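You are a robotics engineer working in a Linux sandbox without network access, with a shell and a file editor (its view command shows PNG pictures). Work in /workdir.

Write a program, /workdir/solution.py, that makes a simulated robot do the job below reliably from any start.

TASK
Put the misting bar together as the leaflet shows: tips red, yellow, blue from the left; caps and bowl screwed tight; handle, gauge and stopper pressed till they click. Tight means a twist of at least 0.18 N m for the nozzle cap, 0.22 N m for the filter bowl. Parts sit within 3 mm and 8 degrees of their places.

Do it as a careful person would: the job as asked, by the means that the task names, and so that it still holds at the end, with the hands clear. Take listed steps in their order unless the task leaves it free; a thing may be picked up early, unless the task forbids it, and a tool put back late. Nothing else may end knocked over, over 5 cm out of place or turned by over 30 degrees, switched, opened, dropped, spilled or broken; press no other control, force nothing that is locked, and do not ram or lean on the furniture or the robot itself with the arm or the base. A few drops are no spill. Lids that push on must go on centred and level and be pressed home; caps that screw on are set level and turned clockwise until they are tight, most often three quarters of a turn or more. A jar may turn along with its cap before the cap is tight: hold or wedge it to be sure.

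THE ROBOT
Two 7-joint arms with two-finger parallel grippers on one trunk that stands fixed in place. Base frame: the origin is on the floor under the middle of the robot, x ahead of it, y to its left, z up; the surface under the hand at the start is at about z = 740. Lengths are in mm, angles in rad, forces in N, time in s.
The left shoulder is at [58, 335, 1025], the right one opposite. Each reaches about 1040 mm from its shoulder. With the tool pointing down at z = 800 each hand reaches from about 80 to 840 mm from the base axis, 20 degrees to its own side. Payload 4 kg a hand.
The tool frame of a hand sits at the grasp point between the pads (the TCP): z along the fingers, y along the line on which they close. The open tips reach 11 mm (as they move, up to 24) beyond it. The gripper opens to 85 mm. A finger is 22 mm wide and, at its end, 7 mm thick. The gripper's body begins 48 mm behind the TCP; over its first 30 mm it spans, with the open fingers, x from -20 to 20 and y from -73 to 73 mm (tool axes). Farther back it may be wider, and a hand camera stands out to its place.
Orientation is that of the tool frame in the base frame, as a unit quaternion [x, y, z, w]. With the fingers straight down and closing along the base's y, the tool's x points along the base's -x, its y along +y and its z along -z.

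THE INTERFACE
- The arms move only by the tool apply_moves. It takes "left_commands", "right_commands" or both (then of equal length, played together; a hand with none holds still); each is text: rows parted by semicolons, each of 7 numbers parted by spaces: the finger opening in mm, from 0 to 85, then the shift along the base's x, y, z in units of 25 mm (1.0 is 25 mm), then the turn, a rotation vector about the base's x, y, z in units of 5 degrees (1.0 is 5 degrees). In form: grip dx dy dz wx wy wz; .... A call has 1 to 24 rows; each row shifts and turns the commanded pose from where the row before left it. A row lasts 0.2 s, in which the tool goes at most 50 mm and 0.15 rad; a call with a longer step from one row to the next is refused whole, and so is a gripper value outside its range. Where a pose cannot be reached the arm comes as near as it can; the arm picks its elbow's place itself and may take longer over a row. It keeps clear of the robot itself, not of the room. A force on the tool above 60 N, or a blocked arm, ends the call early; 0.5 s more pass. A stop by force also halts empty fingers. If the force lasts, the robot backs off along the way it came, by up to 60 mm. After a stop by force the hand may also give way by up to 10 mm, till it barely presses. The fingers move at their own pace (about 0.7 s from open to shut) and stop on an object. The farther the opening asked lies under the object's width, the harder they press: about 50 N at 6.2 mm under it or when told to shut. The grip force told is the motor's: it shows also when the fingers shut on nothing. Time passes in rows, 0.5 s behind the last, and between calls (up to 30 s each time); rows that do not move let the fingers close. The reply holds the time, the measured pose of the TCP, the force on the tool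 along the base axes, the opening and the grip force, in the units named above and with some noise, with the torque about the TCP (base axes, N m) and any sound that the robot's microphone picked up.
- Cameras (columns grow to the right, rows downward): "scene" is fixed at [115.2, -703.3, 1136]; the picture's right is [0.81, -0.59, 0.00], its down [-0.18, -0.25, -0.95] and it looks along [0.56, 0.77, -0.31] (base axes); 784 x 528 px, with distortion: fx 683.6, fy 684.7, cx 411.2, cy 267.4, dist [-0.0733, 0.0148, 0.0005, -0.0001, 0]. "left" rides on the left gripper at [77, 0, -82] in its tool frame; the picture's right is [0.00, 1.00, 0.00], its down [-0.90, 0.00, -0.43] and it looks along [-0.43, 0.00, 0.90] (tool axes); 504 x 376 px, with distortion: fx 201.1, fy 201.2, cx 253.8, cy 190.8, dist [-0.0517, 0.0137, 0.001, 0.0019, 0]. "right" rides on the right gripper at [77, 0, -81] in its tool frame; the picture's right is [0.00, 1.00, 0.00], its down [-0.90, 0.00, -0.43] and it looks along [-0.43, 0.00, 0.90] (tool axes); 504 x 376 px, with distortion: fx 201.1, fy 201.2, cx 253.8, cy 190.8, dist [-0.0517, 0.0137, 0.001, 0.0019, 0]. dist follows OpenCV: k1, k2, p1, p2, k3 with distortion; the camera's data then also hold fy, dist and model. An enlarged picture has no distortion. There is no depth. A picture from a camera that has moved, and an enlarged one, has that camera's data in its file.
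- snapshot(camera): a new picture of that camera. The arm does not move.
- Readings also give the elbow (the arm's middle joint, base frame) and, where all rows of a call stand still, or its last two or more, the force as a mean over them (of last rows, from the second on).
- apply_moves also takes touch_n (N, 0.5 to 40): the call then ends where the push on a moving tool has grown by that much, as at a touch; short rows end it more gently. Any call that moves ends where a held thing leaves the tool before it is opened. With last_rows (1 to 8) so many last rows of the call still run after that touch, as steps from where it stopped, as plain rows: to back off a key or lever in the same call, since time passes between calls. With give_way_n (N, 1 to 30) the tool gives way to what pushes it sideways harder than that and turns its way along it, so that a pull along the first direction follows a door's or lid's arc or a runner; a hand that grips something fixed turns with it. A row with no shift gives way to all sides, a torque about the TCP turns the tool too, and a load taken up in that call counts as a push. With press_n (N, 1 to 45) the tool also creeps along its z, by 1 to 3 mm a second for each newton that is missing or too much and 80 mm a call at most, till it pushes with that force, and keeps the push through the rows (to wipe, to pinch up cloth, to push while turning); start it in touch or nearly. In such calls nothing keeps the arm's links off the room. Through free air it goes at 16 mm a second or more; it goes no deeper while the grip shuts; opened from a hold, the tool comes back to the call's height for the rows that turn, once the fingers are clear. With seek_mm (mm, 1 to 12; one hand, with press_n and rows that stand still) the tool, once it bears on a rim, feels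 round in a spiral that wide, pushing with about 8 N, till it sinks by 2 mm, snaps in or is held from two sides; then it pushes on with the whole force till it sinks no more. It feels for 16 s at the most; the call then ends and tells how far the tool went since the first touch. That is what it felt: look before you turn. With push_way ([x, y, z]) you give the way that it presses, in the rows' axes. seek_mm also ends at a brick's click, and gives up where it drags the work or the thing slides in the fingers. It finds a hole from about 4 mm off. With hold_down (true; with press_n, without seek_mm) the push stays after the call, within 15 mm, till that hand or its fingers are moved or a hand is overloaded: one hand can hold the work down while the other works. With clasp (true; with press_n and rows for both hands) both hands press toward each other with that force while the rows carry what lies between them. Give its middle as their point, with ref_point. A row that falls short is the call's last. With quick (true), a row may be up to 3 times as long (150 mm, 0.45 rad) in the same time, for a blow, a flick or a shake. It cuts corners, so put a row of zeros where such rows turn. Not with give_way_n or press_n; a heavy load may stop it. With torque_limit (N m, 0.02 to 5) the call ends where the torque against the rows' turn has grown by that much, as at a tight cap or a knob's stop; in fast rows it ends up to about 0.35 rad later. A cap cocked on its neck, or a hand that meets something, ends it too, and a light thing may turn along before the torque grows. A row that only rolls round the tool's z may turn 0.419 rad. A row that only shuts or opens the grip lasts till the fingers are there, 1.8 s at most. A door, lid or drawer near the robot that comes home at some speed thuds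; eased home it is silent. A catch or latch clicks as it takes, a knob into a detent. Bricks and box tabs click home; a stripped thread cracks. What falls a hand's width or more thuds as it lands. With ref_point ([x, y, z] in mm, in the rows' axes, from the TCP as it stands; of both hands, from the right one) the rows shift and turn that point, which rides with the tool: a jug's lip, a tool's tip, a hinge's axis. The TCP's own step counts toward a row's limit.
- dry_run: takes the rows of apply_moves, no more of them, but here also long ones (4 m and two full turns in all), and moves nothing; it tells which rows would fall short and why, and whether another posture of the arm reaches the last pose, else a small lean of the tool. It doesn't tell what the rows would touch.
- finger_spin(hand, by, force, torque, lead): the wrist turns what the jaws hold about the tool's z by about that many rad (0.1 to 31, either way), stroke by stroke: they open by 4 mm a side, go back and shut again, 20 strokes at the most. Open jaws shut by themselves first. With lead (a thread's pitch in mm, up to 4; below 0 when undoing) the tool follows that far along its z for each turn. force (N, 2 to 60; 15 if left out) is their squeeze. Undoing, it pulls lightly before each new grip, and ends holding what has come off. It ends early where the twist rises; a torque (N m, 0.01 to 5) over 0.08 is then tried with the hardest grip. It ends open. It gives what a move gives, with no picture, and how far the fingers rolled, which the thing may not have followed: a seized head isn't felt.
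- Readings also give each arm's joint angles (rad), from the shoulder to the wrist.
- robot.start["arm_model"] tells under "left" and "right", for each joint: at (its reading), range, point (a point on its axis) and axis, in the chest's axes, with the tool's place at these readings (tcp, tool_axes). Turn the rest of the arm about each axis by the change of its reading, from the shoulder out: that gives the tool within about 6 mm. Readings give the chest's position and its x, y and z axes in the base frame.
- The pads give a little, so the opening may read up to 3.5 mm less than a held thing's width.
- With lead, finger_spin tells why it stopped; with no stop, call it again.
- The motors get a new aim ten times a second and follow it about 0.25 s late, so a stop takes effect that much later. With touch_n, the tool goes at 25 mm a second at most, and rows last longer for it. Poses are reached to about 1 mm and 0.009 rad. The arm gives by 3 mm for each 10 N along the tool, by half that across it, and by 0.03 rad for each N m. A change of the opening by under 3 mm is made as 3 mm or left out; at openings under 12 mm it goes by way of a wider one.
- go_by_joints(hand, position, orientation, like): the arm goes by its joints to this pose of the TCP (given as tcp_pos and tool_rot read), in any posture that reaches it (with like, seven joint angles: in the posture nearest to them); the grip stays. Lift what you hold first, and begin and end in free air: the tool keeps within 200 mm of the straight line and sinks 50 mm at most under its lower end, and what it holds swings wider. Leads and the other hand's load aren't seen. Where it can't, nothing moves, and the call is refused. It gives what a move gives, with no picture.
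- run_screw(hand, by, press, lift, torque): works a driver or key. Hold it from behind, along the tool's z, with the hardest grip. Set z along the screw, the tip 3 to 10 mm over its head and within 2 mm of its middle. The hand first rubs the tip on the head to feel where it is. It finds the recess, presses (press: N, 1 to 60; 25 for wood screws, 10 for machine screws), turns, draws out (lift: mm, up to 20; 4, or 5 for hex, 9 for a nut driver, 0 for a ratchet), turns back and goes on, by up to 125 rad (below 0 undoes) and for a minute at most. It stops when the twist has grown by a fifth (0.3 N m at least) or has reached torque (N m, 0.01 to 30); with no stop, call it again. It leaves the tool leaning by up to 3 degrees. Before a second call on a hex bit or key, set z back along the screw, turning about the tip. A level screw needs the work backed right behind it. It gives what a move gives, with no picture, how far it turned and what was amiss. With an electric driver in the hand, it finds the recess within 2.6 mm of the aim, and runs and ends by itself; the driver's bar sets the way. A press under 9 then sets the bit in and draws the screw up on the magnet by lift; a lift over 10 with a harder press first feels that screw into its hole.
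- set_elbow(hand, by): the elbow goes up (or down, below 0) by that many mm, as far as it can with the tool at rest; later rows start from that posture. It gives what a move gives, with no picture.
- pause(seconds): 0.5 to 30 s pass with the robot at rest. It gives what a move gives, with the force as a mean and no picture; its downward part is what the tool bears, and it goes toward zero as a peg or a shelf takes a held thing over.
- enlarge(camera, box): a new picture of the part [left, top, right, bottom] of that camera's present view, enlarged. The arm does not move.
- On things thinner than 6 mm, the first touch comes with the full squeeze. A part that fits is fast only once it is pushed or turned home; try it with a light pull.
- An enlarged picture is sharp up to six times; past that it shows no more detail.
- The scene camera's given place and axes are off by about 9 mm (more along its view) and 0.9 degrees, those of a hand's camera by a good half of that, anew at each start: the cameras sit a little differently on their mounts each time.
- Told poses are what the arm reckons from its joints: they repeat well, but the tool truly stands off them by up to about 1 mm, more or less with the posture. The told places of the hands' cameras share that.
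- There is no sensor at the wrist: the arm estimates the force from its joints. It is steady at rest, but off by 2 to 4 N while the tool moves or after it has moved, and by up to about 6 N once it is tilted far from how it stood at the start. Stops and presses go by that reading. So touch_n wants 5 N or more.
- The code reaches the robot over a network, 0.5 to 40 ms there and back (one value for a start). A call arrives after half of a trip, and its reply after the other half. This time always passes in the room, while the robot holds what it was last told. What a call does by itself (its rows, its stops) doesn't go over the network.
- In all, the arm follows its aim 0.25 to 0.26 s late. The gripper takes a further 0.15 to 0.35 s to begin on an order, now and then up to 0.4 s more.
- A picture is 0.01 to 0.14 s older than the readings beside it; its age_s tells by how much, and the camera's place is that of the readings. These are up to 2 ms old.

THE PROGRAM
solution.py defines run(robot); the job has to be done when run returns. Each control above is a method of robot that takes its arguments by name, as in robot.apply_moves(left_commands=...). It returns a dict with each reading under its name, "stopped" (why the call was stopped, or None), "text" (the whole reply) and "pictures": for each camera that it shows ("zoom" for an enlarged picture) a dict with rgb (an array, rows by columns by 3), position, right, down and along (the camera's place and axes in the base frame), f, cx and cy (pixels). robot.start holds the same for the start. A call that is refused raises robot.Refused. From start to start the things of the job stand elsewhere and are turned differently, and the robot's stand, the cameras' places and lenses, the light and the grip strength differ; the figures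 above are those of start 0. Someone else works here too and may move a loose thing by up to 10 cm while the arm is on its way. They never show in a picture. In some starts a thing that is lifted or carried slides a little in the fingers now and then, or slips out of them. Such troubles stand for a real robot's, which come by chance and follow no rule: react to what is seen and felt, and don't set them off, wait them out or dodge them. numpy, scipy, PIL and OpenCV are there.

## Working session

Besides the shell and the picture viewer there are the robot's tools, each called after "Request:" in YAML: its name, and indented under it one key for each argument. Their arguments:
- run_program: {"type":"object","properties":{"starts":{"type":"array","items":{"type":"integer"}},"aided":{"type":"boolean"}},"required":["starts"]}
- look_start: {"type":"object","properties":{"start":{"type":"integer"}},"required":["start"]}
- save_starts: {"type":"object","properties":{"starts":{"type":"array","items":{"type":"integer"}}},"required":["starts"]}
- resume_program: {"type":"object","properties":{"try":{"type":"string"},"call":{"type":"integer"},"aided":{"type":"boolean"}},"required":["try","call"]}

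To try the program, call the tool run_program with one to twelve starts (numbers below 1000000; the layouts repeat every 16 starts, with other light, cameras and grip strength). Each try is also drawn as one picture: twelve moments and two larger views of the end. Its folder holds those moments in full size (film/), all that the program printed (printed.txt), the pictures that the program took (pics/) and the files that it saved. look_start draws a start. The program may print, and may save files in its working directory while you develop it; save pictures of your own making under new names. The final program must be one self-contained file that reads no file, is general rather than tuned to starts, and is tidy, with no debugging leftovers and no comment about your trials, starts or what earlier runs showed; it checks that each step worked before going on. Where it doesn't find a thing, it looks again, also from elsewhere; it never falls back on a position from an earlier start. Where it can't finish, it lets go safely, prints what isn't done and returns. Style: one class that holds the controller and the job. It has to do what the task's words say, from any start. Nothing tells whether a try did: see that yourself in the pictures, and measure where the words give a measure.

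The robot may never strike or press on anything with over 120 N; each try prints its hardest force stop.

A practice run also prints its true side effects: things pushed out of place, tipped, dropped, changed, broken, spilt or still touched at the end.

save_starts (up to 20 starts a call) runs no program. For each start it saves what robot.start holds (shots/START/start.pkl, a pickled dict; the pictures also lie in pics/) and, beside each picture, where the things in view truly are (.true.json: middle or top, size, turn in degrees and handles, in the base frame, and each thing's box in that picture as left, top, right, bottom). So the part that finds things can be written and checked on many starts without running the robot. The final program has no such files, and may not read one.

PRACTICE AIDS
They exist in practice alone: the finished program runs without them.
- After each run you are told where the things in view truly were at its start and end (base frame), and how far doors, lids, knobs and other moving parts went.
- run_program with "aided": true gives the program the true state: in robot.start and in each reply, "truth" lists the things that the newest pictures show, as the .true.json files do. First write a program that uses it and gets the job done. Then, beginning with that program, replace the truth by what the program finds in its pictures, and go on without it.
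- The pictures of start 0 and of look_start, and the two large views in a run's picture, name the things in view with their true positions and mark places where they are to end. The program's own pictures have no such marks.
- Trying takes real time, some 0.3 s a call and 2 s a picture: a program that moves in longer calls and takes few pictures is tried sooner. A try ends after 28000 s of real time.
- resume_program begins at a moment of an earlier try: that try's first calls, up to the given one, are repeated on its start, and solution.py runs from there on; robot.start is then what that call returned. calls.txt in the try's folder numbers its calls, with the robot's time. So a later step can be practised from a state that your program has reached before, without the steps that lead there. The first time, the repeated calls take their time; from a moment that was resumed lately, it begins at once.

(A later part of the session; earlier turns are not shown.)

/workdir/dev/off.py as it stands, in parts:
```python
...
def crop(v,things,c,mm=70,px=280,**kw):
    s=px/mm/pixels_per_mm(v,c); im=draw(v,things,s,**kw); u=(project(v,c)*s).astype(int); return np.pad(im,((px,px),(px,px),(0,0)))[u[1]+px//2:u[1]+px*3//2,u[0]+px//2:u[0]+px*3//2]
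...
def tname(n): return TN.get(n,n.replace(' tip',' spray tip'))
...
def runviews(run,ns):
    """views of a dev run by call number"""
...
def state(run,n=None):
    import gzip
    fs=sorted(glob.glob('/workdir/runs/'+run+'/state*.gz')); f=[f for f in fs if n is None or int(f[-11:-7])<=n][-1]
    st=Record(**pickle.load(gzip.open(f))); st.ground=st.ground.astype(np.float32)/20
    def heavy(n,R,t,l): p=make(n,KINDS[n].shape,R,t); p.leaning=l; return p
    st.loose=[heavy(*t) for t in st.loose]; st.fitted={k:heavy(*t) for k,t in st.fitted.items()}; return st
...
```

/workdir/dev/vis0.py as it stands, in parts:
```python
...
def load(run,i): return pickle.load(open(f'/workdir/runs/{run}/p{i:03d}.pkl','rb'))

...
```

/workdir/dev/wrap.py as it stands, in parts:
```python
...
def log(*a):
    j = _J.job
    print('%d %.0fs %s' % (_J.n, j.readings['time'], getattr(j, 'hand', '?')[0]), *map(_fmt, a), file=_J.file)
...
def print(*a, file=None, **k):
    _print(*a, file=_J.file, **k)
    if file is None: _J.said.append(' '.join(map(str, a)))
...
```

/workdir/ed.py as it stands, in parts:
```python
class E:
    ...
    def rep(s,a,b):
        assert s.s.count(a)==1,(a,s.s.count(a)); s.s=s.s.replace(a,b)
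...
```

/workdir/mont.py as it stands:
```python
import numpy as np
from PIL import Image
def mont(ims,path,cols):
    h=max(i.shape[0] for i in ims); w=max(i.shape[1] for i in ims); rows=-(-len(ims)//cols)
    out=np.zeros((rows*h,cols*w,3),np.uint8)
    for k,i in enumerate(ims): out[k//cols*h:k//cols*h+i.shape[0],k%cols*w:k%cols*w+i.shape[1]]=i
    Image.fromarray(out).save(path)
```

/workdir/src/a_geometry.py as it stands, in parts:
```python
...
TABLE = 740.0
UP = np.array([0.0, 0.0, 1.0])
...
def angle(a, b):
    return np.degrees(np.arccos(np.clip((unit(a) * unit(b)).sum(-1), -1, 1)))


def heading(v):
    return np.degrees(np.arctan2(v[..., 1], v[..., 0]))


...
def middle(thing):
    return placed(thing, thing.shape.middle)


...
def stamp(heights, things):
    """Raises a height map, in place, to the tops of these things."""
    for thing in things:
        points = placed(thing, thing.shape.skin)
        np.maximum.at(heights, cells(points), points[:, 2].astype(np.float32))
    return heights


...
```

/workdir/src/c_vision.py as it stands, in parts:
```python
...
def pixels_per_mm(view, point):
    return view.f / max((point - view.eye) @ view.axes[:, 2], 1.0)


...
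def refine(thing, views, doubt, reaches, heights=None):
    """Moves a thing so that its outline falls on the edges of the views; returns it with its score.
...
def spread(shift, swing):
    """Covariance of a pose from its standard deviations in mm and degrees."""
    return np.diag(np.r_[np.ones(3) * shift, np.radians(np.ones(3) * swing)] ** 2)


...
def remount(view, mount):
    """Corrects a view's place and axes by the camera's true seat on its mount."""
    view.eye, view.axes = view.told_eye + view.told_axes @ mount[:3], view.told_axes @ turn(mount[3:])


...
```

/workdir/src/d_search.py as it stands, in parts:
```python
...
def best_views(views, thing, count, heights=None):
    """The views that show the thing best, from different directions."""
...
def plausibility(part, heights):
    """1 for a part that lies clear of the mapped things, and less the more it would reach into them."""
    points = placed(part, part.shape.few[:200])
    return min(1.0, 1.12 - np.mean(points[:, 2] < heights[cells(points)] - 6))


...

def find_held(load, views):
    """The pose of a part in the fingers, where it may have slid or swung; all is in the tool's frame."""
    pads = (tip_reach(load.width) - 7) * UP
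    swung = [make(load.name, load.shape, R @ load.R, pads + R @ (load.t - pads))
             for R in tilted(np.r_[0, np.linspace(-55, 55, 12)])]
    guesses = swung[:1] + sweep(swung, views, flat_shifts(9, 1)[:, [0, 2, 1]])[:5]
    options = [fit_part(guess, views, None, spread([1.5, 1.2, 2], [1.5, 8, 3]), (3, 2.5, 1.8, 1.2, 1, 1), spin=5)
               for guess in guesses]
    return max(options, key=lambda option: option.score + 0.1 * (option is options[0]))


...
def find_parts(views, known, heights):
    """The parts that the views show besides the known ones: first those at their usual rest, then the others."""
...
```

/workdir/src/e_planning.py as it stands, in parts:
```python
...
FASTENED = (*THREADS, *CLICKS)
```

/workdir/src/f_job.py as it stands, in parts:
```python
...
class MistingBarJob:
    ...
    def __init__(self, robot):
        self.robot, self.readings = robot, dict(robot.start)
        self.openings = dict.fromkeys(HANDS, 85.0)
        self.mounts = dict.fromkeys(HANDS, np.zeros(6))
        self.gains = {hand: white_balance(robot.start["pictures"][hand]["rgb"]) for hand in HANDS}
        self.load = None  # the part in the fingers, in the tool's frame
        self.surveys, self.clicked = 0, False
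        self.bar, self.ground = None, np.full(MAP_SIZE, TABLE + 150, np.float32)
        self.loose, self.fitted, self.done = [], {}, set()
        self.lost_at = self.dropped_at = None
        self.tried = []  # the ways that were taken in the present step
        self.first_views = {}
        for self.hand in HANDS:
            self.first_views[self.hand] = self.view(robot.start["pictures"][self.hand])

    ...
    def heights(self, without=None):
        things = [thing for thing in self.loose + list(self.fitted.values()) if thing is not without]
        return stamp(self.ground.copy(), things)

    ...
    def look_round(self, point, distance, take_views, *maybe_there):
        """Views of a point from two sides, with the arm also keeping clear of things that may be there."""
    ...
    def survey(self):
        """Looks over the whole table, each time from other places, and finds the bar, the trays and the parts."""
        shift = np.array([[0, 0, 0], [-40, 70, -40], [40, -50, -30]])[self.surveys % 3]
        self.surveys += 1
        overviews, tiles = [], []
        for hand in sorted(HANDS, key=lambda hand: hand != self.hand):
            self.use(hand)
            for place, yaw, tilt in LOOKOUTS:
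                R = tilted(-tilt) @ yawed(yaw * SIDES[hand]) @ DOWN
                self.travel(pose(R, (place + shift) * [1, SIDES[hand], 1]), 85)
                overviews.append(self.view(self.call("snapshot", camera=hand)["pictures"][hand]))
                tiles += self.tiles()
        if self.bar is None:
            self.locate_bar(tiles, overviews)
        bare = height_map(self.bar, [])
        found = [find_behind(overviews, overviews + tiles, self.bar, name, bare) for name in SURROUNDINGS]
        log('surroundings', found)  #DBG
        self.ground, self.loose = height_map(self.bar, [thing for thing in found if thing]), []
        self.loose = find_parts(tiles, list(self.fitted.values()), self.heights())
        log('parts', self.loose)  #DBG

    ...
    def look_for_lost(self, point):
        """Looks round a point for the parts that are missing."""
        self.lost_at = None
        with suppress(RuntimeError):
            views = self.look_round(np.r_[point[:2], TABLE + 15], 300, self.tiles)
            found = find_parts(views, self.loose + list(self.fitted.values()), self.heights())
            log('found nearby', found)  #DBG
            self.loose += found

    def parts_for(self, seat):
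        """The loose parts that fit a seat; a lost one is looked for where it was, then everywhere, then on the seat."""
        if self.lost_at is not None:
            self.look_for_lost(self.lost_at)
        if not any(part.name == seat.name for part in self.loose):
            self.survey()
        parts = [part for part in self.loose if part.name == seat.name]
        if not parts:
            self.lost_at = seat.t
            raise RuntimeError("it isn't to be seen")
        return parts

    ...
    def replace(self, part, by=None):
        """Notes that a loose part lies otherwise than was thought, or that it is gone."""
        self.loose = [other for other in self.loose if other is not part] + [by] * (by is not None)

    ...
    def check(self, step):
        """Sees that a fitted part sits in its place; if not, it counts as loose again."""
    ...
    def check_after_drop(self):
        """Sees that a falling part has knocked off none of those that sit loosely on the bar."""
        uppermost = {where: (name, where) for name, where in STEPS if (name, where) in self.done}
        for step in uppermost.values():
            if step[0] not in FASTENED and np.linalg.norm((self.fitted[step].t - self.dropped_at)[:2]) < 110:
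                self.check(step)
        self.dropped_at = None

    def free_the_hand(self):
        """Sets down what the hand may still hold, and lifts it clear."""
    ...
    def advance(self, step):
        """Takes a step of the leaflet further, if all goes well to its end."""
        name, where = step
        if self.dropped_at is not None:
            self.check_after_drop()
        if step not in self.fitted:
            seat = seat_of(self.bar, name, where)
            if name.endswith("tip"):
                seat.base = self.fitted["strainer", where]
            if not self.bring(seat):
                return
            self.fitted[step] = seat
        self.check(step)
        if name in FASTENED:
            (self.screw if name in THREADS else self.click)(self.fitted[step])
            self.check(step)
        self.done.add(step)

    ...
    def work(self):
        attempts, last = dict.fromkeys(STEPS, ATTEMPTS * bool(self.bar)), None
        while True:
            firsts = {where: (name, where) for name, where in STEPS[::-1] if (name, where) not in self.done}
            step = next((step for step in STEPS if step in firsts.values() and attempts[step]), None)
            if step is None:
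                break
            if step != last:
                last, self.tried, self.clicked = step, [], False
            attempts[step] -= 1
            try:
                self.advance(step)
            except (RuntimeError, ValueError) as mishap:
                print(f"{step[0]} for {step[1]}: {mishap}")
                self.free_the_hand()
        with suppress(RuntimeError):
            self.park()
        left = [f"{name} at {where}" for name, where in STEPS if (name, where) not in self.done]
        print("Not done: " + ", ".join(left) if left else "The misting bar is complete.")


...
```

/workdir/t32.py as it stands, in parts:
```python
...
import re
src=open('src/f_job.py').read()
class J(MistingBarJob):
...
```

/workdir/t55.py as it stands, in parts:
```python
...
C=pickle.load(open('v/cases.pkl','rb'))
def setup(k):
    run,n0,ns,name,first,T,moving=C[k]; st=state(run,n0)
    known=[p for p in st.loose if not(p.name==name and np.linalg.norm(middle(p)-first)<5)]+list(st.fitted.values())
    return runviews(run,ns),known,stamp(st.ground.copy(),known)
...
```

```bash
cd /workdir && cp -r src src_bak_0730 && grep -n "def refine" -A52 src/c_vision.py && cat bench.sh && sed -n 1,60p t55.py
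```

```text
131:def refine(thing, views, doubt, reaches, heights=None):
132-    """Moves a thing so that its outline falls on the edges of the views; returns it with its score.
133-
134-    doubt is the covariance of its shift and turn. Each view may disagree with the others by its own slack,
135-    and by 1 % in apparent size.
136-    """
137-    shape, size = thing.shape, 6 + 3 * len(views)
138-    prior = np.zeros((size, size))
139-    prior[:6, :6] = np.linalg.inv(doubt)
140-    for k, view in enumerate(views):
141-        way = middle(thing) - view.eye
142-        ray = np.outer(unit(way), unit(way))
143-        prior[6 + 3 * k:9 + 3 * k, 6 + 3 * k:9 + 3 * k] = (np.eye(3) - ray) / view.slack ** 2 + ray / (way @ way * 1e-4)
144-    state = np.zeros(size)
145-
146-    def moved():
147-        R = turn(state[3:6]) @ thing.R
148-        return Record(**{**vars(thing), "R": R, "t": middle(thing) + state[:3] - R @ shape.middle})
149-
150-    for reach in reaches:
151-        now, matches = moved(), []
152-        for k, view in enumerate(views):
153-            own = slice(6 + 3 * k, 9 + 3 * k)
154-            rows = outline(*facing(now, view.eye - state[own]), 400)
155-            rows = rows[visible(view, placed(now, rows[:, :3]) + state[own], heights)]
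156-            if len(rows) >= 8:
157-                points = placed(now, rows[:, :3]) + state[own]
158-                pixels, normals = project(view, points), edge_normals(view, points, rows[:, 3:6] @ now.R.T)
159-                span = max(2.0, reach * pixels_per_mm(view, now.t))
160-                offset, strength = nearest_edges(view, pixels, normals, span)
161-                slopes = np.stack([((project(view, points + e) - pixels) * normals).sum(1) * 100
162-                                   for e in np.eye(3) / 100], 1)
163-                jacobian = np.zeros((len(rows), size))
164-                jacobian[:, :3] = jacobian[:, own] = slopes
165-                jacobian[:, 3:6] = np.cross(points - middle(now), slopes)
166-                matches.append((jacobian, offset, np.minimum(strength / 12, 1) / 3, 0 * offset + 0.35 * span))
167-        if not matches:
168-            break
169-        jacobian, offset, trust, scale = (np.concatenate(column) for column in zip(*matches))
170-        step = np.zeros(size)
171-        for _ in range(4):
172-            weighted = jacobian.T * (trust / (1 + ((offset - jacobian @ step) / scale) ** 2))
173-            step = np.linalg.solve(weighted @ jacobian + prior, weighted @ offset - prior @ state)
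174-        state += step
175-    result = moved()
176-    result.offsets = state[6:].reshape(-1, 3)
177-    marks = [agreement(view, result, offset[None], heights, sharp=True) for view, offset in zip(views, result.offsets)]
178-    weights = np.array([shown ** 2 for _, shown in marks])
179-    result.evidence = weights.sum()
180-    result.score = weights @ [score[0] for score, _ in marks] / max(weights.sum(), 0.1)
181-    return result
182-
183-
(python3 t55.py "range(0,len(C),2)" > v/b0.txt & python3 t55.py "range(1,len(C),2)" > v/b1.txt; wait); cat v/b0.txt v/b1.txt | sort -n > v/$1.txt; awk '{print $4}' v/$1.txt | sort | uniq -c
python3 - <<F
a,b=({l.split()[0]:l.strip().replace('array','') for l in open('v/%s.txt'%n)} for n in ('$1','$2'))
for k in a:
    if a[k].split()[3] in('FALSE','POSE') or k in b and a[k].split()[3]!=b[k].split()[3] and ' None ' not in b[k]: print(b.get(k,'? ? ? ?').split()[3],'->',a[k])
F
# bench of the first look after each practice drop
import re
exec(open('dev/off.py').read())
def cases():
    out=[]
    for run in [r.split('/')[1] for r in sorted(glob.glob('runs/029_*')+glob.glob('runs/031_*'))]:
        ms=pickle.load(open(f'runs/{run}/metas.pkl','rb')); pend=None; last=None
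        for l in open(f'runs/{run}/log.txt').read().replace('\n      ',' ').split('\n'):
            if '=== STEP' in l: step=[s for s in STEPS if 'STEP %s %s '%s in l][0]; n0=int(l.split()[0]); pend=None; first=None
            if ' confirm <' in l and first is None: first=np.array(re.search(r'\[([^\]]*)\]',l).group(1).split(),float)
            if 'LETFALL' in l: pend=1
            if 'found nearby' in l and pend:
                pend=None; n=int(l.split()[0]); M=[m for m in ms if m['n']<=n][-12:]; st=state(run,n0)
                known=[p for p in st.loose if not(p.name==step[0] and np.linalg.norm(middle(p)-first)<5)]+list(st.fitted.values())
                T=[t for m in M for t in m['truth'] if t['name']==tname(step[0]) and all(p.name!=step[0] or np.linalg.norm(middle(p)-t['centre'])>12 for p in known)]
                if not T: T=[t for m in ms if n<m['n']<n+90 for t in m['truth'] or [] if t['name']==tname(step[0]) and all(p.name!=step[0] or np.linalg.norm(middle(p)-t['centre'])>12 for p in known)][:1]
                moving=T and np.ptp([t['centre'] for t in T],axis=0).max()>3
                out.append((run,n0,[m['n'] for m in M],step[0],first,T[-1] if T else None,bool(moving)))
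    return out
if not os.path.exists('v/cases.pkl'): pickle.dump(cases(),open('v/cases.pkl','wb'))
C=pickle.load(open('v/cases.pkl','rb'))
def setup(k):
    run,n0,ns,name,first,T,moving=C[k]; st=state(run,n0)
    known=[p for p in st.loose if not(p.name==name and np.linalg.norm(middle(p)-first)<5)]+list(st.fitted.values())
    return runviews(run,ns),known,stamp(st.ground.copy(),known)
if __name__=='__main__' and sys.argv[1:]:
  for k in eval(sys.argv[1]):
    run,n0,ns,name,first,T,moving=C[k]
    if moving: continue
    vs,known,H=setup(k); t0=time.time(); F=[f for f in find_parts(vs,known,H) if f.name==name]
    f=F and min(F,key=lambda f:np.linalg.norm(middle(f)-T['centre']) if T else 0)
    if f: tilt=angle(f.R[:,2],UP)
    ok=f and T and np.linalg.norm(middle(f)-T['centre'])<8 and (abs(tilt-T['tilt'])<15 or name in('ring','cartridge') and abs(180-tilt-T['tilt'])<15)
    print(k,run[-4:],name.replace(' ',''),'OK' if ok else 'none' if not f and not T else 'MISS' if not f else 'POSE' if T and np.linalg.norm(middle(f)-T['centre'])<15 else 'FALSE',T and (T['centre'],T['tilt']),f and (middle(f).round(),round(tilt),round(float(f.score),2)),'%.0fs'%(time.time()-t0),flush=True)
```

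```bash
cd /workdir && cat dev/wrap.py && cat dev/off.py && cat t52.py
```

```text
# ======================= development wrapper
import os, sys, pickle, time, traceback
np.set_printoptions(precision=1, suppress=True, linewidth=200)
_J = Record(job=None, n=0, truth=[], file=None, metas=[], t0=time.time())
_TN = {'strainer': 'nozzle strainer', 'cap': 'nozzle cap', 'ring': 'sealing ring', 'cartridge': 'filter cartridge', 'bowl': 'filter bowl', 'handle': 'valve handle', 'stopper': 'drain stopper', 'gauge': 'pressure gauge'}
def _fmt(a):
    if isinstance(a, Record):
        if hasattr(a, 'shape') and hasattr(a, 'name'):
            c = middle(a); s = '<%s %s t%.0f h%.0f s%.2f' % (a.name, c, angle(a.R[:, 2], UP), heading(a.R[:, 0]), getattr(a, 'score', 0))
            T = [t for t in _J.truth if t['name'] == _TN.get(a.name, a.name.replace(' tip', ' spray tip'))]
            if T and a.name in KINDS and a.shape.span == KINDS[a.name].shape.span:
                t = min(T, key=lambda t: np.linalg.norm(c - t['centre'])); s += ' |err%s t%d y%d' % (c - t['centre'], t['tilt'], t['yaw'])
            return s + '>'
        return '(%s sl%.0f@%.0f yaw%.0f)' % (a.t, angle(a.R[:, 2], -UP), heading(a.R[:, 2]), swing_and_yaw(a.R)[1]) if a.R[2, 2] < .99 else '(%s h%.2f)' % (a.t, heading(a.R[:, 0]))
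    if isinstance(a, dict): return str({k: (v[:3], np.degrees(v[3:]).round(2).tolist()) for k, v in a.items()})
    if isinstance(a, list): return '[' + ('\n      ' if len(a) > 2 else ' ').join(map(_fmt, a)) + ']'
    if isinstance(a, float): return '%.2f' % a
    return str(a)
def log(*a):
    j = _J.job
    print('%d %.0fs %s' % (_J.n, j.readings['time'], getattr(j, 'hand', '?')[0]), *map(_fmt, a), file=_J.file)
class Dev(MistingBarJob):
    def call(self, name, **kw):
        _J.n += 1
        r = MistingBarJob.call(self, name, **kw)
        if r.get('truth') is not None and name in ('snapshot', 'enlarge'):
            names = {(t['name'], *t['centre']) for t in r['truth']}
            _J.truth = (_J.truth if _J.keep else []) + r['truth']
        extra = [l for l in r['text'].split('\n') if l.startswith('heard') or 'out of reach' in l]
        if name != 'dry_run' and (r['stopped'] and 'as much as was asked' not in r['stopped'] or extra): log('  !', name, (r['stopped'] or '')[:90], str(extra)[:250], self.tool())
        return r
    def view(self, picture):
        v = MistingBarJob.view(self, picture); v.n = _J.n
        _J.metas.append(dict(n=_J.n, hand=v.hand, tool=v.tool, blockers=v.blockers, mount=self.mounts[v.hand], gains=self.gains[v.hand], truth=self.readings.get('truth'), joints=v.joints,
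                             pic={k: x for k, x in picture.items() if k != 'rgb'}, load=self.load and (self.load.name, self.load.R, self.load.t)))
        return v
    def survey(self):
        _J.keep = True; _J.truth = []; log('SURVEY')
        try: MistingBarJob.survey(self)
        finally: _J.keep = False
    def snapshot_state(self, tag):
        light = lambda t: (t.name, t.R, t.t, getattr(t, 'leaning', False))
        st = dict(n=_J.n, hand=self.hand, openings=self.openings, mounts=self.mounts, gains=self.gains, surveys=self.surveys, bar=self.bar, ground=(self.ground * 20).astype(np.uint16),
                  loose=[light(t) for t in self.loose], fitted={k: light(t) for k, t in self.fitted.items()}, done=self.done, lost_at=self.lost_at,
                  first={h: Record(**{k: x for k, x in vars(v).items() if k not in ('soft', 'shade')}) for h, v in self.first_views.items()})
        import gzip
        with gzip.open('state%04d.pkl.gz' % _J.n, 'wb', 1) as f: pickle.dump(st, f)
        pickle.dump(_J.metas, open('metas.pkl', 'wb'))
    def restore(self, robot, path):
        import gzip
        st = pickle.load(gzip.open(path)); self.robot, self.readings, self.load = robot, dict(robot.start), None
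        def heavy(n, R, t, l):
            p = make(n, KINDS[n].shape, R, t); p.leaning = l; return p
        for k in ('hand', 'openings', 'mounts', 'gains', 'surveys', 'bar', 'done', 'lost_at'): setattr(self, k, st[k])
        self.ground = st['ground'].astype(np.float32) / 20; self.loose = [heavy(*t) for t in st['loose']]; self.fitted = {k: heavy(*t) for k, t in st['fitted'].items()}
        self.done, self.dropped_at, self.tried, self.clicked = set(self.done), None, [], False
        self.first_views = st['first']; _J.n = st['n']
        for v in self.first_views.values(): v.soft = np.zeros((376, 504, 3), np.uint16)
    def advance(self, step):
        if ONLY and not set(step) & set(ONLY[_J.start % len(ONLY)]): return
        if step != getattr(_J, 'step', None):
            _J.step = step; self.snapshot_state(step); log('=== STEP', *step, 'real %.0f cpu %.0f' % (time.time() - _J.t0, time.process_time()))
        try: MistingBarJob.advance(self, step)
        except (RuntimeError, self.robot.Refused): raise
        except Exception:
            log('CRASH', traceback.format_exc()); raise RuntimeError('CRASH ' + traceback.format_exc()[-150:])
    def put(self, way):
        # practice only: rehearse the recovery by letting each part go once near its place
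        seen = _J.__dict__.setdefault('let_fall', set())
        if SETUP == 'drops' and way.target.base is not None and _J.step not in seen:
            seen.add(_J.step); rng = np.random.default_rng(_J.start * 20 + STEPS.index(_J.step))
            goal = hover(landing(way.put, self.load, way.target), entry=way.target.entry)
            self.travel(shifted(goal, np.r_[rng.uniform(-45, 70), rng.uniform(-40, 40), 0]))
            log('LETFALL', self.tool()); self.grip(way.grip.loose)
            self.lost_at, self.dropped_at, self.load = self.tool().t, self.tool().t, None
            raise RuntimeError('let fall')
        return MistingBarJob.put(self, way)
def lost(job, name, at, hand='left'):
    job.loose = [p for p in job.loose if p.name != name]; job.lost_at = np.array(at, float); job.hand = hand
    for h in HANDS: job.openings[h] = float(np.clip(job.readings[h + '_opening'], 0, 85))
_print = print
def print(*a, file=None, **k):
    _print(*a, file=_J.file, **k)
    if file is None: _J.said.append(' '.join(map(str, a)))
def run(robot):
    _J.file = open('log.txt', 'w', buffering=1); _J.keep = False; _J.said = []; _J.start = int(os.getcwd().split('start')[-1].split('_')[0])
    job = _J.job = Dev.__new__(Dev)
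    try:
        if RESUME: job.restore(robot, RESUME); exec(SETUP, globals(), dict(job=job, self=job)); job.work()
        else: job.__init__(robot); job.run()
    except Exception:
        log('CRASH', traceback.format_exc()); _J.said.append(traceback.format_exc()[-400:])
    pickle.dump(_J.metas, open('metas.pkl', 'wb')); log('END real %.0f cpu %.0f' % (time.time() - _J.t0, time.process_time()))
    _print('%d mishaps; %s' % (len(_J.said) - 1, _J.said[-1][:400] if not ONLY else ''))
import sys,pickle,glob,time
sys.path.insert(0,'/workdir')
from mont import mont
import numpy as np, cv2
np.set_printoptions(precision=2,suppress=True,linewidth=170)
exec(''.join(open(f).read() for f in sorted(glob.glob('/workdir/src/*.py'))))
def oldviews(run,ids=None,M=None):
    ps=[pickle.load(open(f,'rb')) for f in sorted(glob.glob(f'/workdir/runs/{run}/p*.pkl'))]
    G={h:white_balance([p for p in ps if p['cam']==h and p['f']<300][1]['rgb']) for h in HANDS}; vs=[]; T={}
    for i,p in enumerate(ps):
        for t in p.get('truth') or []: T[t['name'],tuple(t['centre'])]=t
        if p['cam']=='scene' or ids is not None and i not in ids: continue
        v=read_picture(p,G[p['cam']]); v.hand=p['cam']; v.rgb=p['rgb']; v.tool=Record(R=p['R'],t=p['tcp']); v.blockers=np.concatenate([finger_boxes(85),BODY_BOXES[:1]])+[-2,2]; v.n=i
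        if M: remount(v,M[v.hand])
        vs.append(v)
    return vs,list(T.values())
def picture(v): 
    s=v.soft.astype(np.float32)/4000; return (s*s-10).clip(0,255).astype(np.uint8)
def draw(v,things,scale=1,heights=None,col=(0,255,0),gain=1,label=False):
    im=cv2.resize(cv2.convertScaleAbs(picture(v),alpha=gain),None,fx=scale,fy=scale,interpolation=cv2.INTER_CUBIC)
    for t in things:
        X=placed(t,outline(t.shape,(v.eye-t.t)@t.R,400)[:,:3]); X=X[visible(v,X,heights)]
        for u in (project(v,X)+.5)*scale-.5: cv2.circle(im,(int(u[0]*16),int(u[1]*16)),9,col,-1,cv2.LINE_AA,4)
        if label and len(X): u=project(v,X).max(0)*scale; cv2.putText(im,'%s %.2f'%(t.name[:6],t.score),(int(u[0])-20,int(u[1])+10),0,.4,(255,0,255))
    return im
def crop(v,things,c,mm=70,px=280,**kw):
    s=px/mm/pixels_per_mm(v,c); im=draw(v,things,s,**kw); u=(project(v,c)*s).astype(int); return np.pad(im,((px,px),(px,px),(0,0)))[u[1]+px//2:u[1]+px*3//2,u[0]+px//2:u[0]+px*3//2]
SURVEYS=['008_start%d'%s for s in range(113,117)]+['009_start%d'%s for s in range(117,123)]
M0={'right':np.r_[5.47,.57,-4.5,np.radians([.43,.24,-1.06])],'left':np.r_[.45,1.43,0,np.radians([.21,.46,-.5])]}
TN={'strainer':'nozzle strainer','cap':'nozzle cap','ring':'sealing ring','cartridge':'filter cartridge','bowl':'filter bowl','handle':'valve handle','stopper':'drain stopper','gauge':'pressure gauge'}
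def tname(n): return TN.get(n,n.replace(' tip',' spray tip'))
def compare(parts,T):
    out=[]
    for p in parts:
        c=[t for t in T if t['name']==tname(p.name)]
        if not c: out.append('%s?%.2f'%(p.name,p.score)); continue
        t=min(c,key=lambda t:np.linalg.norm(t['centre']-middle(p))); e=middle(p)-t['centre']; da=angle(p.R[:,2],UP)-t['tilt']
        bad=np.linalg.norm(e)>7 or abs(da)>10
        out.append(('!!%s %.2f e%s tilt %.0f/%.0f'%(p.name,p.score,e.round(),angle(p.R[:,2],UP),t['tilt'])) if bad else '%s %.2f'%(p.name[:4],p.score))
    for n,k in KINDS.items():
        m=k.count-sum(p.name==n for p in parts)
        if m: out.append('!!MISSING %s'%n)
    return ', '.join(out)
def world(run):
    bar,M=pickle.load(open('v/cal.pkl','rb'))[run]; vs,T=oldviews(run,None,M)
    th=[make(n,SURROUNDINGS[n][0],R,t) for n,R,t in pickle.load(open('v/sur.pkl','rb'))[run]]
    return bar,vs,T,th,height_map(bar,th)
import json,os
from PIL import Image
def runviews(run,ns):
    """views of a dev run by call number"""
    d='/workdir/runs/'+run; metas=pickle.load(open(d+'/metas.pkl','rb')); js=[(f,json.load(open(f))) for f in sorted(glob.glob(d+'/pics/*.json'))]; out=[]
    for n in ns:
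        k=[i for i,m in enumerate(metas) if m['n']==n][0]; m=metas[k]; p=dict(m['pic'])
        same=lambda j,p:np.allclose(j['position'],p['position'],atol=.06) and abs(j['f']-p['f'])<.2 and abs(j['cx']-p['cx'])<.2 and abs(j['cy']-p['cy'])<.2 and abs(j.get('age_s',0)-p.get('age_s',0))<1e-3
        f=[f for f,j in js if same(j,p)][0]; p['rgb']=np.array(Image.open(f[:-4]+'png').convert('RGB'))
        v=read_picture(p,m['gains']); v.hand,v.tool,v.blockers,v.truth,v.load,v.n,v.rgb,v.file=m['hand'],m['tool'],m['blockers'],m['truth'],m['load'],n,p['rgb'],f; remount(v,m['mount']); out.append(v)
    return out
def state(run,n=None):
    import gzip
    fs=sorted(glob.glob('/workdir/runs/'+run+'/state*.gz')); f=[f for f in fs if n is None or int(f[-11:-7])<=n][-1]
    st=Record(**pickle.load(gzip.open(f))); st.ground=st.ground.astype(np.float32)/20
    def heavy(n,R,t,l): p=make(n,KINDS[n].shape,R,t); p.leaning=l; return p
    st.loose=[heavy(*t) for t in st.loose]; st.fitted={k:heavy(*t) for k,t in st.fitted.items()}; return st
def true_part(v,name,near=None):
    T=[t for t in v.truth if t['name']==tname(name)]
    t=T[0] if near is None else min(T,key=lambda t:np.linalg.norm(np.array(t['centre'])-near))
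    R=yawed(t['yaw']-90)@tilted(t['tilt']) if t['tilt']>45 else np.eye(3); s=KINDS[name].shape
    return make(name,s,R,np.array(t['centre'])-R@s.middle)
def rings(v,p,L,s):
    im=cv2.resize(v.rgb,None,fx=s,fy=s,interpolation=cv2.INTER_CUBIC); a=np.radians(np.arange(0,360,15))
    for (r,z),col in zip(L,[(255,0,0),(0,255,0),(255,255,0),(255,0,255),(0,255,255)]*3):
        for u in (project(v,placed(p,np.c_[r*np.cos(a),r*np.sin(a),z+0*a]))+.5)*s-.5: cv2.circle(im,(int(u[0]*16),int(u[1]*16)),16,col,-1,cv2.LINE_AA,4)
    return im
import sys
src=open('dev/off.py').read().replace('/workdir/src/','/workdir/'+sys.argv[1]+'/'); exec(src)
out={}
runs=[r.split('/')[1] for r in sorted(glob.glob('runs/02[4-9]*/metas.pkl'))]
for run in runs:
    ms=pickle.load(open(f'runs/{run}/metas.pkl','rb'))
    if ms[0]['n']>0 or len(out)>=14: continue
    ns=[m['n'] for m in ms if 0<m['n']][:42]; st=state(run,125); vs=runviews(run,ns)
    for v in vs: remount(v,st.mounts[v.hand])
    P=find_parts([v for v in vs if v.f>300],[],st.ground.copy())
    out[run]=sorted((p.name,*middle(p).round(-1),*middle(p),p.score) for p in P)
pickle.dump(out,open('v/%s.pkl'%sys.argv[1],'wb'))
```

```bash
cd /workdir && cat > t58.py <<'E'
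import sys
args=sys.argv[1:]; sys.argv=sys.argv[:1]
exec(open('t55.py').read())
for k in eval(args[0]):
    run,n0,ns,name,first,T,moving=C[k]
    st=state(run,n0); vs,known,H=setup(k)
    loose=known[:len(known)-len(st.fitted)]
    truth=[t for v in vs for t in v.truth]
    t0=time.time()
    for p in loose:
        Hp=stamp(st.ground.copy(),[o for o in known if o is not p])
        bv=best_views(vs,p,3,Hp)
        if not bv: continue
        s=refine(p,bv,spread(1,3),(2,1.2,1),Hp)
        TT=[t for t in truth if t['name']==tname(p.name)]
        e=min([np.linalg.norm(middle(p)-t['centre']) for t in TT],default=-1)
        print(k,run[-4:],p.name.replace(' ',''),'%.2f %.2f %.0f %.1f'%(s.score,s.evidence,e,max(pixels_per_mm(v,p.t) for v in bv)),flush=True)
    print('#',k,'%.1f'%(time.time()-t0))
E
(python3 t58.py "range(0,len(C),2)" > v/g0.txt & python3 t58.py "range(1,len(C),2)" > v/g1.txt; wait); cat v/g0.txt v/g1.txt | grep -v '#' > v/g.txt; wc -l v/g.txt; grep '#' v/g0.txt | tail -3; echo; awk '$5>0.8 && ($4<0.55 || $6>7)' v/g.txt | sort -k4 -n | head -70
```

```text
1156 v/g.txt
# 202 0.1
# 204 0.1
# 206 0.0

169 8011 yellowtip 0.01 1.24 68 1.6
181 8013 stopper 0.02 1.05 69 1.2
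168 8011 yellowtip 0.03 0.90 77 1.3
115 8006 strainer 0.04 1.00 76 2.3
147 8009 gauge 0.04 1.75 70 1.5
26 6405 strainer 0.04 2.00 119 2.4
58 6414 strainer 0.04 2.00 139 2.6
133 8007 stopper 0.05 2.00 146 2.5
149 8009 gauge 0.05 1.09 70 1.5
185 8013 stopper 0.05 1.52 69 1.7
184 8013 stopper 0.06 1.12 69 1.2
184 8013 yellowtip 0.06 1.00 71 1.3
52 6412 yellowtip 0.07 2.00 43 1.7
157 8010 cap 0.08 1.00 27 2.3
188 8013 cap 0.08 1.19 180 2.1
148 8009 gauge 0.09 1.75 70 1.6
92 8002 handle 0.09 1.52 35 1.7
12 6400 gauge 0.10 1.68 292 1.6
156 8010 cap 0.10 2.00 27 1.9
182 8013 stopper 0.10 1.72 69 1.2
88 8002 handle 0.11 1.14 26 1.6
154 8010 cap 0.12 2.00 27 2.1
182 8013 yellowtip 0.12 1.15 71 1.3
25 6403 gauge 0.12 1.68 398 2.1
57 6412 cap 0.12 1.00 -1 0.8
90 8002 handle 0.12 1.13 26 1.6
87 8002 handle 0.13 1.57 26 1.7
91 8002 handle 0.13 1.27 26 1.7
153 8010 cap 0.14 2.00 27 2.3
89 8002 handle 0.14 1.58 26 1.7
56 6412 gauge 0.15 2.00 -1 1.6
155 8010 cap 0.16 2.00 27 2.3
152 8010 cap 0.17 2.00 27 2.3
158 8010 cap 0.17 2.00 27 2.3
101 8004 cap 0.18 2.00 7 2.1
95 8002 handle 0.20 1.73 14 1.7
102 8004 cap 0.21 1.58 7 2.3
125 8006 cap 0.27 1.00 393 1.4
124 8006 cap 0.28 1.00 393 1.3
32 6405 ring 0.28 1.00 7 1.5
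183 8013 cap 0.30 1.78 11 1.3
185 8013 cap 0.30 2.00 11 1.7
126 8006 greentip 0.31 0.87 -1 1.5
182 8013 cap 0.31 1.94 11 1.2
93 8002 handle 0.31 2.00 14 1.6
145 8009 ring 0.35 0.89 0 0.8
32 6405 greentip 0.35 1.00 6 1.2
9 6400 gauge 0.35 1.00 1 2.2
145 8009 cartridge 0.36 1.00 1 1.5
145 8009 handle 0.37 1.18 0 1.1
184 8013 cap 0.37 1.59 11 1.1
201 8015 handle 0.37 1.76 5 1.7
30 6405 greentip 0.37 2.00 6 1.9
78 8001 ring 0.37 0.95 0 0.9
17 6403 cap 0.40 1.66 2 1.1
139 8007 bowl 0.42 1.40 6 7.5
14 6403 cap 0.42 0.83 2 1.0
145 8009 cap 0.45 2.00 1 2.3
75 8001 bluetip 0.45 1.00 2 2.2
189 8013 stopper 0.46 1.59 2 2.1
191 8013 stopper 0.46 1.59 2 2.0
76 8001 bluetip 0.46 2.00 2 1.7
100 8004 strainer 0.47 1.78 4 2.0
168 8011 cap 0.47 2.00 1 2.1
17 6403 stopper 0.47 1.17 2 1.5
190 8013 stopper 0.47 1.59 -1 2.0
45 6408 stopper 0.47 2.00 -1 1.7
79 8001 cartridge 0.47 0.90 1 1.2
171 8011 cap 0.48 2.00 1 2.1
174 8011 cap 0.48 2.00 1 2.1
```

```bash
cd /workdir && python3 - <<'E'
from ed import E
with E('src/d_search.py') as e:
    e.rep('''def find_held(load, views):''','''def is_gone(part, views, heights):
    """Whether the views show the place of a part well, but not the part."""
    seen = refine(part, best_views(views, part, 3, heights), spread(1, 3), (2, 1.2, 1), heights)
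    return seen.evidence > 0.8 and seen.score < 0.33


def find_held(load, views):''')
with E('src/f_job.py') as e:
    e.rep('''            views = self.look_round(np.r_[point[:2], TABLE + 15], 300, self.tiles)
''','''            views = self.look_round(np.r_[point[:2], TABLE + 15], 300, self.tiles)
            log('gone', [part for part in self.loose if is_gone(part, views, self.heights(part))])  #DBG
            self.loose = [part for part in self.loose if not is_gone(part, views, self.heights(part))]
''')
    e.rep('''"""Looks round a point for the parts that are missing."""''','''"""Looks round a point for the parts that are missing or have been knocked away."""''')
    e.rep('''        self.surveys, self.clicked = 0, False
''','''        self.surveys, self.clicked = 0, False
        self.mishaps = 0  # in the present step, since the last survey
''')
    e.rep('''        self.surveys += 1
''','''        self.surveys, self.mishaps = self.surveys + 1, 0
''')
    e.rep('''        if not any(part.name == seat.name for part in self.loose):
''','''        if self.mishaps > 5 or not any(part.name == seat.name for part in self.loose):
''')
    e.rep('''            self.lost_at = None
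            return True
        parts = self.parts_for(seat)
''','''            self.lost_at = None
            return True
        if self.dropped_at is not None:
            self.check_after_drop()
        parts = self.parts_for(seat)
''')
    e.rep('''        if self.dropped_at is not None:
            self.check_after_drop()
        if step not in self.fitted:
''','''        if step not in self.fitted:
''')
    e.rep('''        for step in uppermost.values():
            if step[0] not in FASTENED and np.linalg.norm((self.fitted[step].t - self.dropped_at)[:2]) < 110:
                self.check(step)
''','''        for step in uppermost.values():
            place = middle(self.fitted[step])
            covered = any(np.linalg.norm(middle(part) - place) < 22 for part in self.loose)
            if step[0] not in FASTENED and not covered and np.linalg.norm((place - self.dropped_at)[:2]) < 110:
                self.check(step)
''')
    e.rep('''                last, self.tried, self.clicked = step, [], False
''','''                last, self.tried, self.clicked, self.mishaps = step, [], False, 0
''')
    e.rep('''                print(f"{step[0]} for {step[1]}: {mishap}")
''','''                print(f"{step[0]} for {step[1]}: {mishap}")
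                self.mishaps += 1
''')
with E('dev/wrap.py') as e:
    e.rep("self.done, self.dropped_at, self.tried, self.clicked = set(self.done), None, [], False","self.done, self.dropped_at, self.tried, self.clicked, self.mishaps = set(self.done), None, [], False, 0")
E
(python3 t52.py src && python3 - <<'E'
import pickle,numpy as np
a,b=(pickle.load(open('v/%s.pkl'%n,'rb')) for n in ('src','src_bak_0500'))
for r in a:
    if r not in b: continue
    d=[min(np.linalg.norm(np.array(p[4:7])-q[4:7]) for q in b[r] if q[0]==p[0]) for p in a[r]]
    print(r,len(a[r]),len(b[r]),round(max(d),1),round(min(p[-1] for p in a[r]),2),round(min(p[-1] for p in b[r]),2))
E
)
```

```text
026_start4802 16 16 0.2 0.7 0.7
026_start4807 16 16 0.2 0.73 0.72
029_start6400 16 16 0.4 0.71 0.71
029_start6403 16 16 1.3 0.65 0.66
029_start6405 16 16 0.3 0.73 0.74
029_start6408 16 16 0.8 0.57 0.7
029_start6412 16 16 0.3 0.68 0.68
029_start6414 16 16 0.7 0.7 0.7
```

```bash
cd /workdir && python3 - <<'E'
import pickle,numpy as np
a,b=(pickle.load(open('v/%s.pkl'%n,'rb')) for n in ('src','src_bak_0500'))
for r in a:
    if r not in b: print(r,len(a[r]),[(p[0],round(p[-1],2)) for p in a[r] if p[-1]<0.72]); continue
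    for p in a[r]:
        q=min((q for q in b[r] if q[0]==p[0]),key=lambda q:np.linalg.norm(np.array(p[4:7])-q[4:7]))
        if abs(p[-1]-q[-1])>0.03: print(r,p[0],np.round(p[4:7]),round(p[-1],2),round(q[-1],2))
E
```

```text
029_start6405 bowl [375. 187. 765.] 0.82 0.78
029_start6408 yellow tip [ 619. -130.  751.] 0.57 0.7
```

```bash
cd /workdir && cat > t59.py <<'E'
exec(open('dev/off.py').read())
run='029_start6408'
ms=pickle.load(open(f'runs/{run}/metas.pkl','rb'))
ns=[m['n'] for m in ms if 0<m['n']][:42]; st=state(run,125); vs=runviews(run,ns)
for v in vs: remount(v,st.mounts[v.hand])
T={tuple(t['centre']):t for v in vs for t in v.truth if 'yellow' in t['name']}; print(T)
vs=[v for v in vs if v.f>300]
_id=identify
def identify(name,spot,views,heights,tilts):
    p=_id(name,spot,views,heights,tilts)
    if name=='yellow tip' and p: print(spot,tilts,middle(p),round(angle(p.R[:,2],UP)),round(heading(p.R[:,2])),round(p.score,2),p.evidence,plausibility(p,heights)); R.append(p)
    return p
R=[]
P=find_parts(vs,[],st.ground.copy())
p=[p for p in P if p.name=='yellow tip'][0]
q=[p for p in st.loose if p.name=='yellow tip'][0]; print(middle(q),heading(q.R[:,2]))
bv=best_views(vs,p,3,st.ground)
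Image.fromarray(np.vstack([np.hstack([crop(v,[x],middle(p),50,300) for v in bv]) for x in (p,q)])).save('v/a.png')
E
python3 t59.py
```

```text
{(620.0, -130.0, 750.0): {'name': 'yellow spray tip', 'centre': [620.0, -130.0, 750.0], 'size': [18.0, 18.0, 24.0], 'yaw': 122.0, 'tilt': 42, 'foot_top_z': [734.0, 767.0]}}
[ 620. -129.] (0,) [ 619.01 -130.71  751.95] 0 -3 0.56 3.0 1.0
[ 800. -324.] (0,) [ 799.52 -323.18  751.98] 0 -162 0.51 1.0 1.0
[473. -60.] (0,) [472.42 -54.34 752.14] 1 164 0.46 3.0 1.0
[488.  -6.] (0,) [489.29  -2.15 751.88] 1 140 0.44 3.0 1.0
[ 620. -129.] (180, 102) [ 618.34 -128.95  747.98] 102 36 0.56 2.989333409591352 1.0
[ 980. -666.] (180, 102) [ 984.56 -671.3   748.5 ] 102 125 0.29 1.0 1.0
[ 620. -129.] (20, 40, 60, 77, 103, 120, 145) [ 618.97 -130.26  750.74] 39 22 0.57 3.0 1.0
[ 353. -621.] (20, 40, 60, 77, 103, 120, 145) [ 349.28 -617.09  750.44] 126 90 0.19 1.0 1.0
[ 827. -648.] (20, 40, 60, 77, 103, 120, 145) [ 830.1  -653.04  750.6 ] 79 148 0.22 1.0 1.0
[605. 216.] (20, 40, 60, 77, 103, 120, 145) [593.23 221.04 774.12] 128 -155 0.38 1.1654416675524377 0.8
[ 619.14 -130.09  749.97] 22.261582342984756
```

View /workdir/v/a.png

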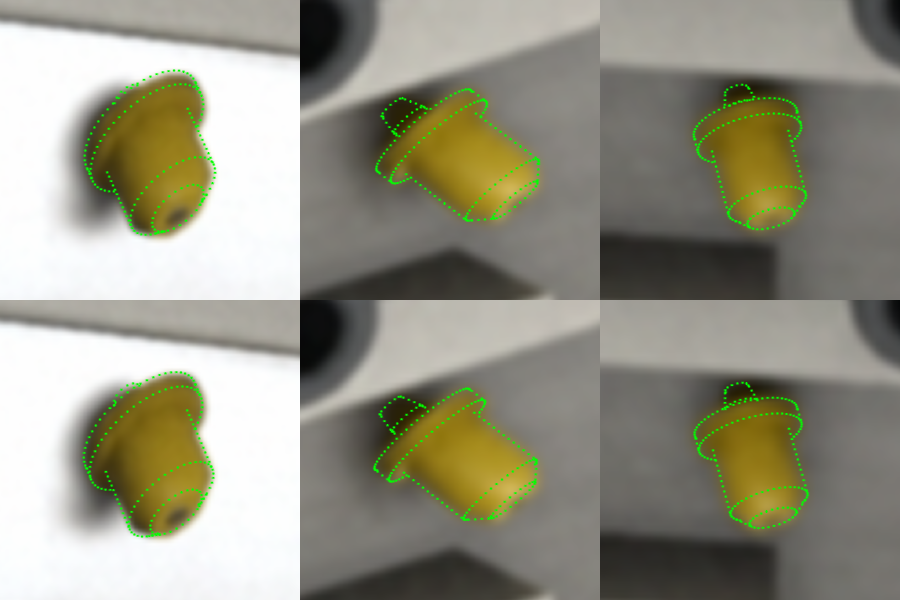

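```bash
cd /workdir && cat src/b_models.py && grep -n "rests\|leaning" src/*.py
```

```text
# ---------------------------------------------------------------- the things of the job

def kind(shape, grips=(), rests=(0, 180, 90), count=1, seat=0.0, mouth=0.0, symmetry=15):
    """A kind of part.

    A grip is (width, from height, to height) and, on a part that isn't round, the bearing of the hand; rests
    are the tilts it can lie at; seat is the height of its foot over the table when it is set in, and mouth
    that at which the foot meets its place; it fits there alike at turns that lie its symmetry apart.
    """
    return Record(shape=shape, grips=grips, rests=rests, count=count, seat=seat, mouth=mouth, symmetry=symmetry,
                  round=shape.section is not None)


def spray_tip(colour):
    shape = solid([(0, 0), (2, 0), (2.9, 3.4), (2.9, 6.3, 0), (8.9, 6.3), (8.9, 9.2), (6.6, 9.2, 0), (6.6, 21.5),
                   (4, 24), (0, 24)], colour=colour, tinted=(6, 23))
    return kind(shape, [(13.1, 9.2, 21.5), (17.7, 6.3, 9.2)], (0, 180, 102), seat=70, mouth=76)


def cartridge_body(dark_end):
    return solid([(6.5, 0), (13.5, 0), (13.5, 2.6), (13.5, 55.4), (13.5, 58), (6.5, 58), (6.5, 55.4), (6.5, 2.6)],
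                 gap=1.8, colour="dark", tinted=dark_end)


KINDS = {
    "strainer": kind(solid([(0, 0), (3.4, 0), (4.9, 2.2), (4.9, 18.6, 0), (8.55, 18.6), (8.55, 27.1), (7.75, 27.9),
                            (4.7, 27.9), (3.9, 27.1), (3.9, 18.6, 0), (0, 18.6)], colour="brass", tinted=(19, 28)),
                     [(17.0, 18.6, 27.6)], (0, 180, 78), count=3, seat=48, mouth=66),
    "red tip": spray_tip("red"),
    "yellow tip": spray_tip("yellow"),
    "blue tip": spray_tip("blue"),
    "green tip": spray_tip("green"),
    "cap": kind(solid([(11.5, 0), (16.15, 0), (16.15, 24), (15.2, 24.8), (7.7, 24.8), (6.9, 24), (6.9, 20, 0),
                       (11.5, 20, 0)], gap=1.5, colour="dark"),
                [(32.5, 1, 24)], count=3, seat=64, mouth=94),
    "ring": kind(solid([(19.35, 1), (20.35, 0), (23.3, 0), (24.3, 1), (24.3, 3), (23.3, 4), (20.35, 4), (19.35, 3)],
                       gap=3, colour="red", tinted=(3.9, 5)), rests=(0,), seat=56, mouth=68.5),
    "cartridge": kind(cartridge_body((55.5, 59)), [(26.7, 20, 57.5)], (0, 90), seat=68, mouth=85.5),
    "bowl": kind(solid([(21.3, 0), (24.8, 0), (24.8, 16), (23.3, 16, 0), (23.3, 69.4), (21.7, 73.3), (0, 76),
                        (0, 69.4, 0), (21.3, 69.4, 0)], gap=2.5, colour="blue", tinted=(0.5, 15)),
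                 [(46.6, 28, 68)], (91, 0, 180), seat=66, mouth=126),
    "handle": kind(solid(blocks=[[(-7.8, 7.8), (-9.8, 9.8), (0, 15.3)], [(-3.7, 3.7), (9.8, 25.6), (3.5, 19)],
                                 [(-3.7, 3.7), (-25.6, -9.8), (3.5, 19)]], gap=1.3, colour="red", tinted=(2, 17)),
                   [(15.7, 0, 15.3, 90), (51.2, 3.5, 19, 0)], seat=55, mouth=63.5, symmetry=180),
    "stopper": kind(solid([(0, 0), (2.3, 0), (3.9, 2.7), (3.9, 16, 0), (7.35, 16), (7.35, 30.4), (5.8, 32), (0, 32)],
                          colour="orange", tinted=(2, 31)),
                    [(14.8, 16, 30.5)], (90, 180, 0), seat=49, mouth=64.3),
    "gauge": kind(solid([(0, 0), (3.2, 0), (4.65, 2.8), (4.65, 24.8, 0), (21, 24.8), (21, 42), (18.9, 42), (0, 42)],
                        gap=1.8, colour="pale", tinted=(25, 43)),
                  [(41.2, 25, 42)], (0, 180, 57, 90), seat=49, mouth=64.3, symmetry=360),
}
KINDS["cartridge"].shape.underside = cartridge_body((-1, 2.5))
# From behind, the gauge's case hardly stands out from the table, but its stem does.
KINDS["gauge"].shape.underside = solid([(0, 0), (3.2, 0), (4.65, 2.8, 0), (4.65, 18.5, 0), (6.5, 18.5, 0), (6.5, 24.8),
                                        (19, 24.8), (20.6, 26.6, 0), (20.6, 42), (0, 42)], colour="brass",
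                                       tinted=(0, 24))

# Hue and half width of each colour, in degrees.
HUES = {"red": (2, 16), "orange": (23, 12), "brass": (41, 15), "yellow": (50, 14), "green": (125, 45),
        "blue": (218, 28)}


def port(radius, flat, bore, top, wall, colour=None):
    """The top of a tube that stands on the bar."""
    return solid([(bore, top - wall, 0), (radius, top - wall, 0), (radius, top - 1), (radius - 1, top), (flat, top),
                  (bore, top - 1)], colour=colour, tinted=(top - 1, top + 1))


def rod(radius, start, end):
    return solid([(0, start), (radius, start), (radius, end), (0, end)], gap=50)


# The bar's frame: the origin on the table under the drain, y along the bar toward the filter.
NOZZLE = port(11, 7, 6, 66, 9)
STATIONS = {
    "drain": (0.0, port(8.45, 5.1, 4.1, 64.3, 2.5, "blue")),
    "nozzle 3": (60.0, NOZZLE),
    "nozzle 2": (135.5, NOZZLE),
    "nozzle 1": (211.0, NOZZLE),
    "gauge": (284.0, port(8.45, 6.15, 5.1, 64.3, 2.5, "blue")),
    "valve": (351.0, solid(blocks=[[(-4.45, 4.45), (-2.74, 2.74), (53.5, 60.2)],
                                   [(-2.84, 2.84), (-1.21, 1.21), (60.2, 63.5)]], gap=0.6)),
    "filter": (426.0, solid([(0, 20), (24.9, 20, 0), (24.9, 55.7), (19.2, 55.7, 0), (19.2, 66.5), (17.7, 68),
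                             (5.8, 68, 0), (5.8, 82), (3.7, 85.5), (0, 85.5)], gap=1.5)),
}
PORT_HEIGHT, PIPE_HEIGHT = 64.0, 30.5
PIPES = [rod(12, -16, 426), rod(9, 426, 490)] + [rod(14, s - 16, s + 16) for s in (0, 60, 135.5, 211, 284)]
VALVE_BODY = solid([(0, 20), (16, 20), (16, 47), (11, 53.5), (0, 53.5)], gap=50)
BOARD = solid(blocks=[[(-40, 40), (-23, 487), (0, 12)]] + [[(-16, 16), (s - 6, s + 6), (12, 36)]
                                                            for s in (30, 173.3, 317.5)], gap=50)
WHITE_TRAY = solid(blocks=[[(-50.3, 50.3), (-110.2, 110.2), (0, 23)]], gap=4, colour="pale")
BLUE_TRAY = solid([(0, 23), (20.5, 23, 0), (20.5, 34, 0), (17.3, 34, 0), (17.3, 36, 0), (0, 36)],
                  [[(-35, 35), (-173, 37), (0, 23)]], gap=4, colour="blue")
LEAFLET = solid(blocks=[[(0, 0.5), (-210.5, 210.5), (0, 299)]], gap=8, colour="pale")
LEAFLET_STAND = solid(blocks=[[(140, 250), (-210, 210), (263, 264)]], gap=99)
# Shape, lean and range of distances behind the bar.
SURROUNDINGS = {"white tray": (WHITE_TRAY, 0, (70, 220)), "blue tray": (BLUE_TRAY, 0, (60, 210)),
                "leaflet": (LEAFLET, 28, (200, 390))}


src/b_models.py:3:def kind(shape, grips=(), rests=(0, 180, 90), count=1, seat=0.0, mouth=0.0, symmetry=15):
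src/b_models.py:6:    A grip is (width, from height, to height) and, on a part that isn't round, the bearing of the hand; rests
src/b_models.py:10:    return Record(shape=shape, grips=grips, rests=rests, count=count, seat=seat, mouth=mouth, symmetry=symmetry,
src/b_models.py:37:                       gap=3, colour="red", tinted=(3.9, 5)), rests=(0,), seat=56, mouth=68.5),
src/c_vision.py:190:    return Record(name=name, shape=shape, R=R, t=np.array(t, float), score=0.0, leaning=False)
src/d_search.py:214:    At one of its rests a part keeps its tilt and stays on its support; at other tilts it leans freely.
src/d_search.py:225:    free, large = tilts[0] not in model.rests, model.shape.span > 60
src/d_search.py:244:    part.leaning = free
src/d_search.py:250:    doubt = spread([2.5, 2.5, 1.2], 8) if part.leaning else spread([3, 3, 0.5], [0.7, 0.7, 8])
src/d_search.py:252:    same.leaning = part.leaning
src/d_search.py:253:    groups = [(tilt,) for tilt in KINDS[part.name].rests] + ([LEANS] if part.leaning or same.score < 0.68 else [])
src/d_search.py:285:    part.leaning = True
src/d_search.py:324:            tilts = (model.rests[:1], model.rests[1:], LEANS, ())[stage]
src/e_planning.py:285:    lying = [tilt for tilt in model.rests if 45 < tilt < 135][:1]
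src/f_job.py:392:        ways = transfers(ring, [aim_at(seat)], maps) if is_level(ring) and not ring.leaning else []
src/f_job.py:493:            if round(angle(way.target.R[:, 2], UP)) not in KINDS[part.name].rests:
src/f_job.py:510:        best.leaning = True
```

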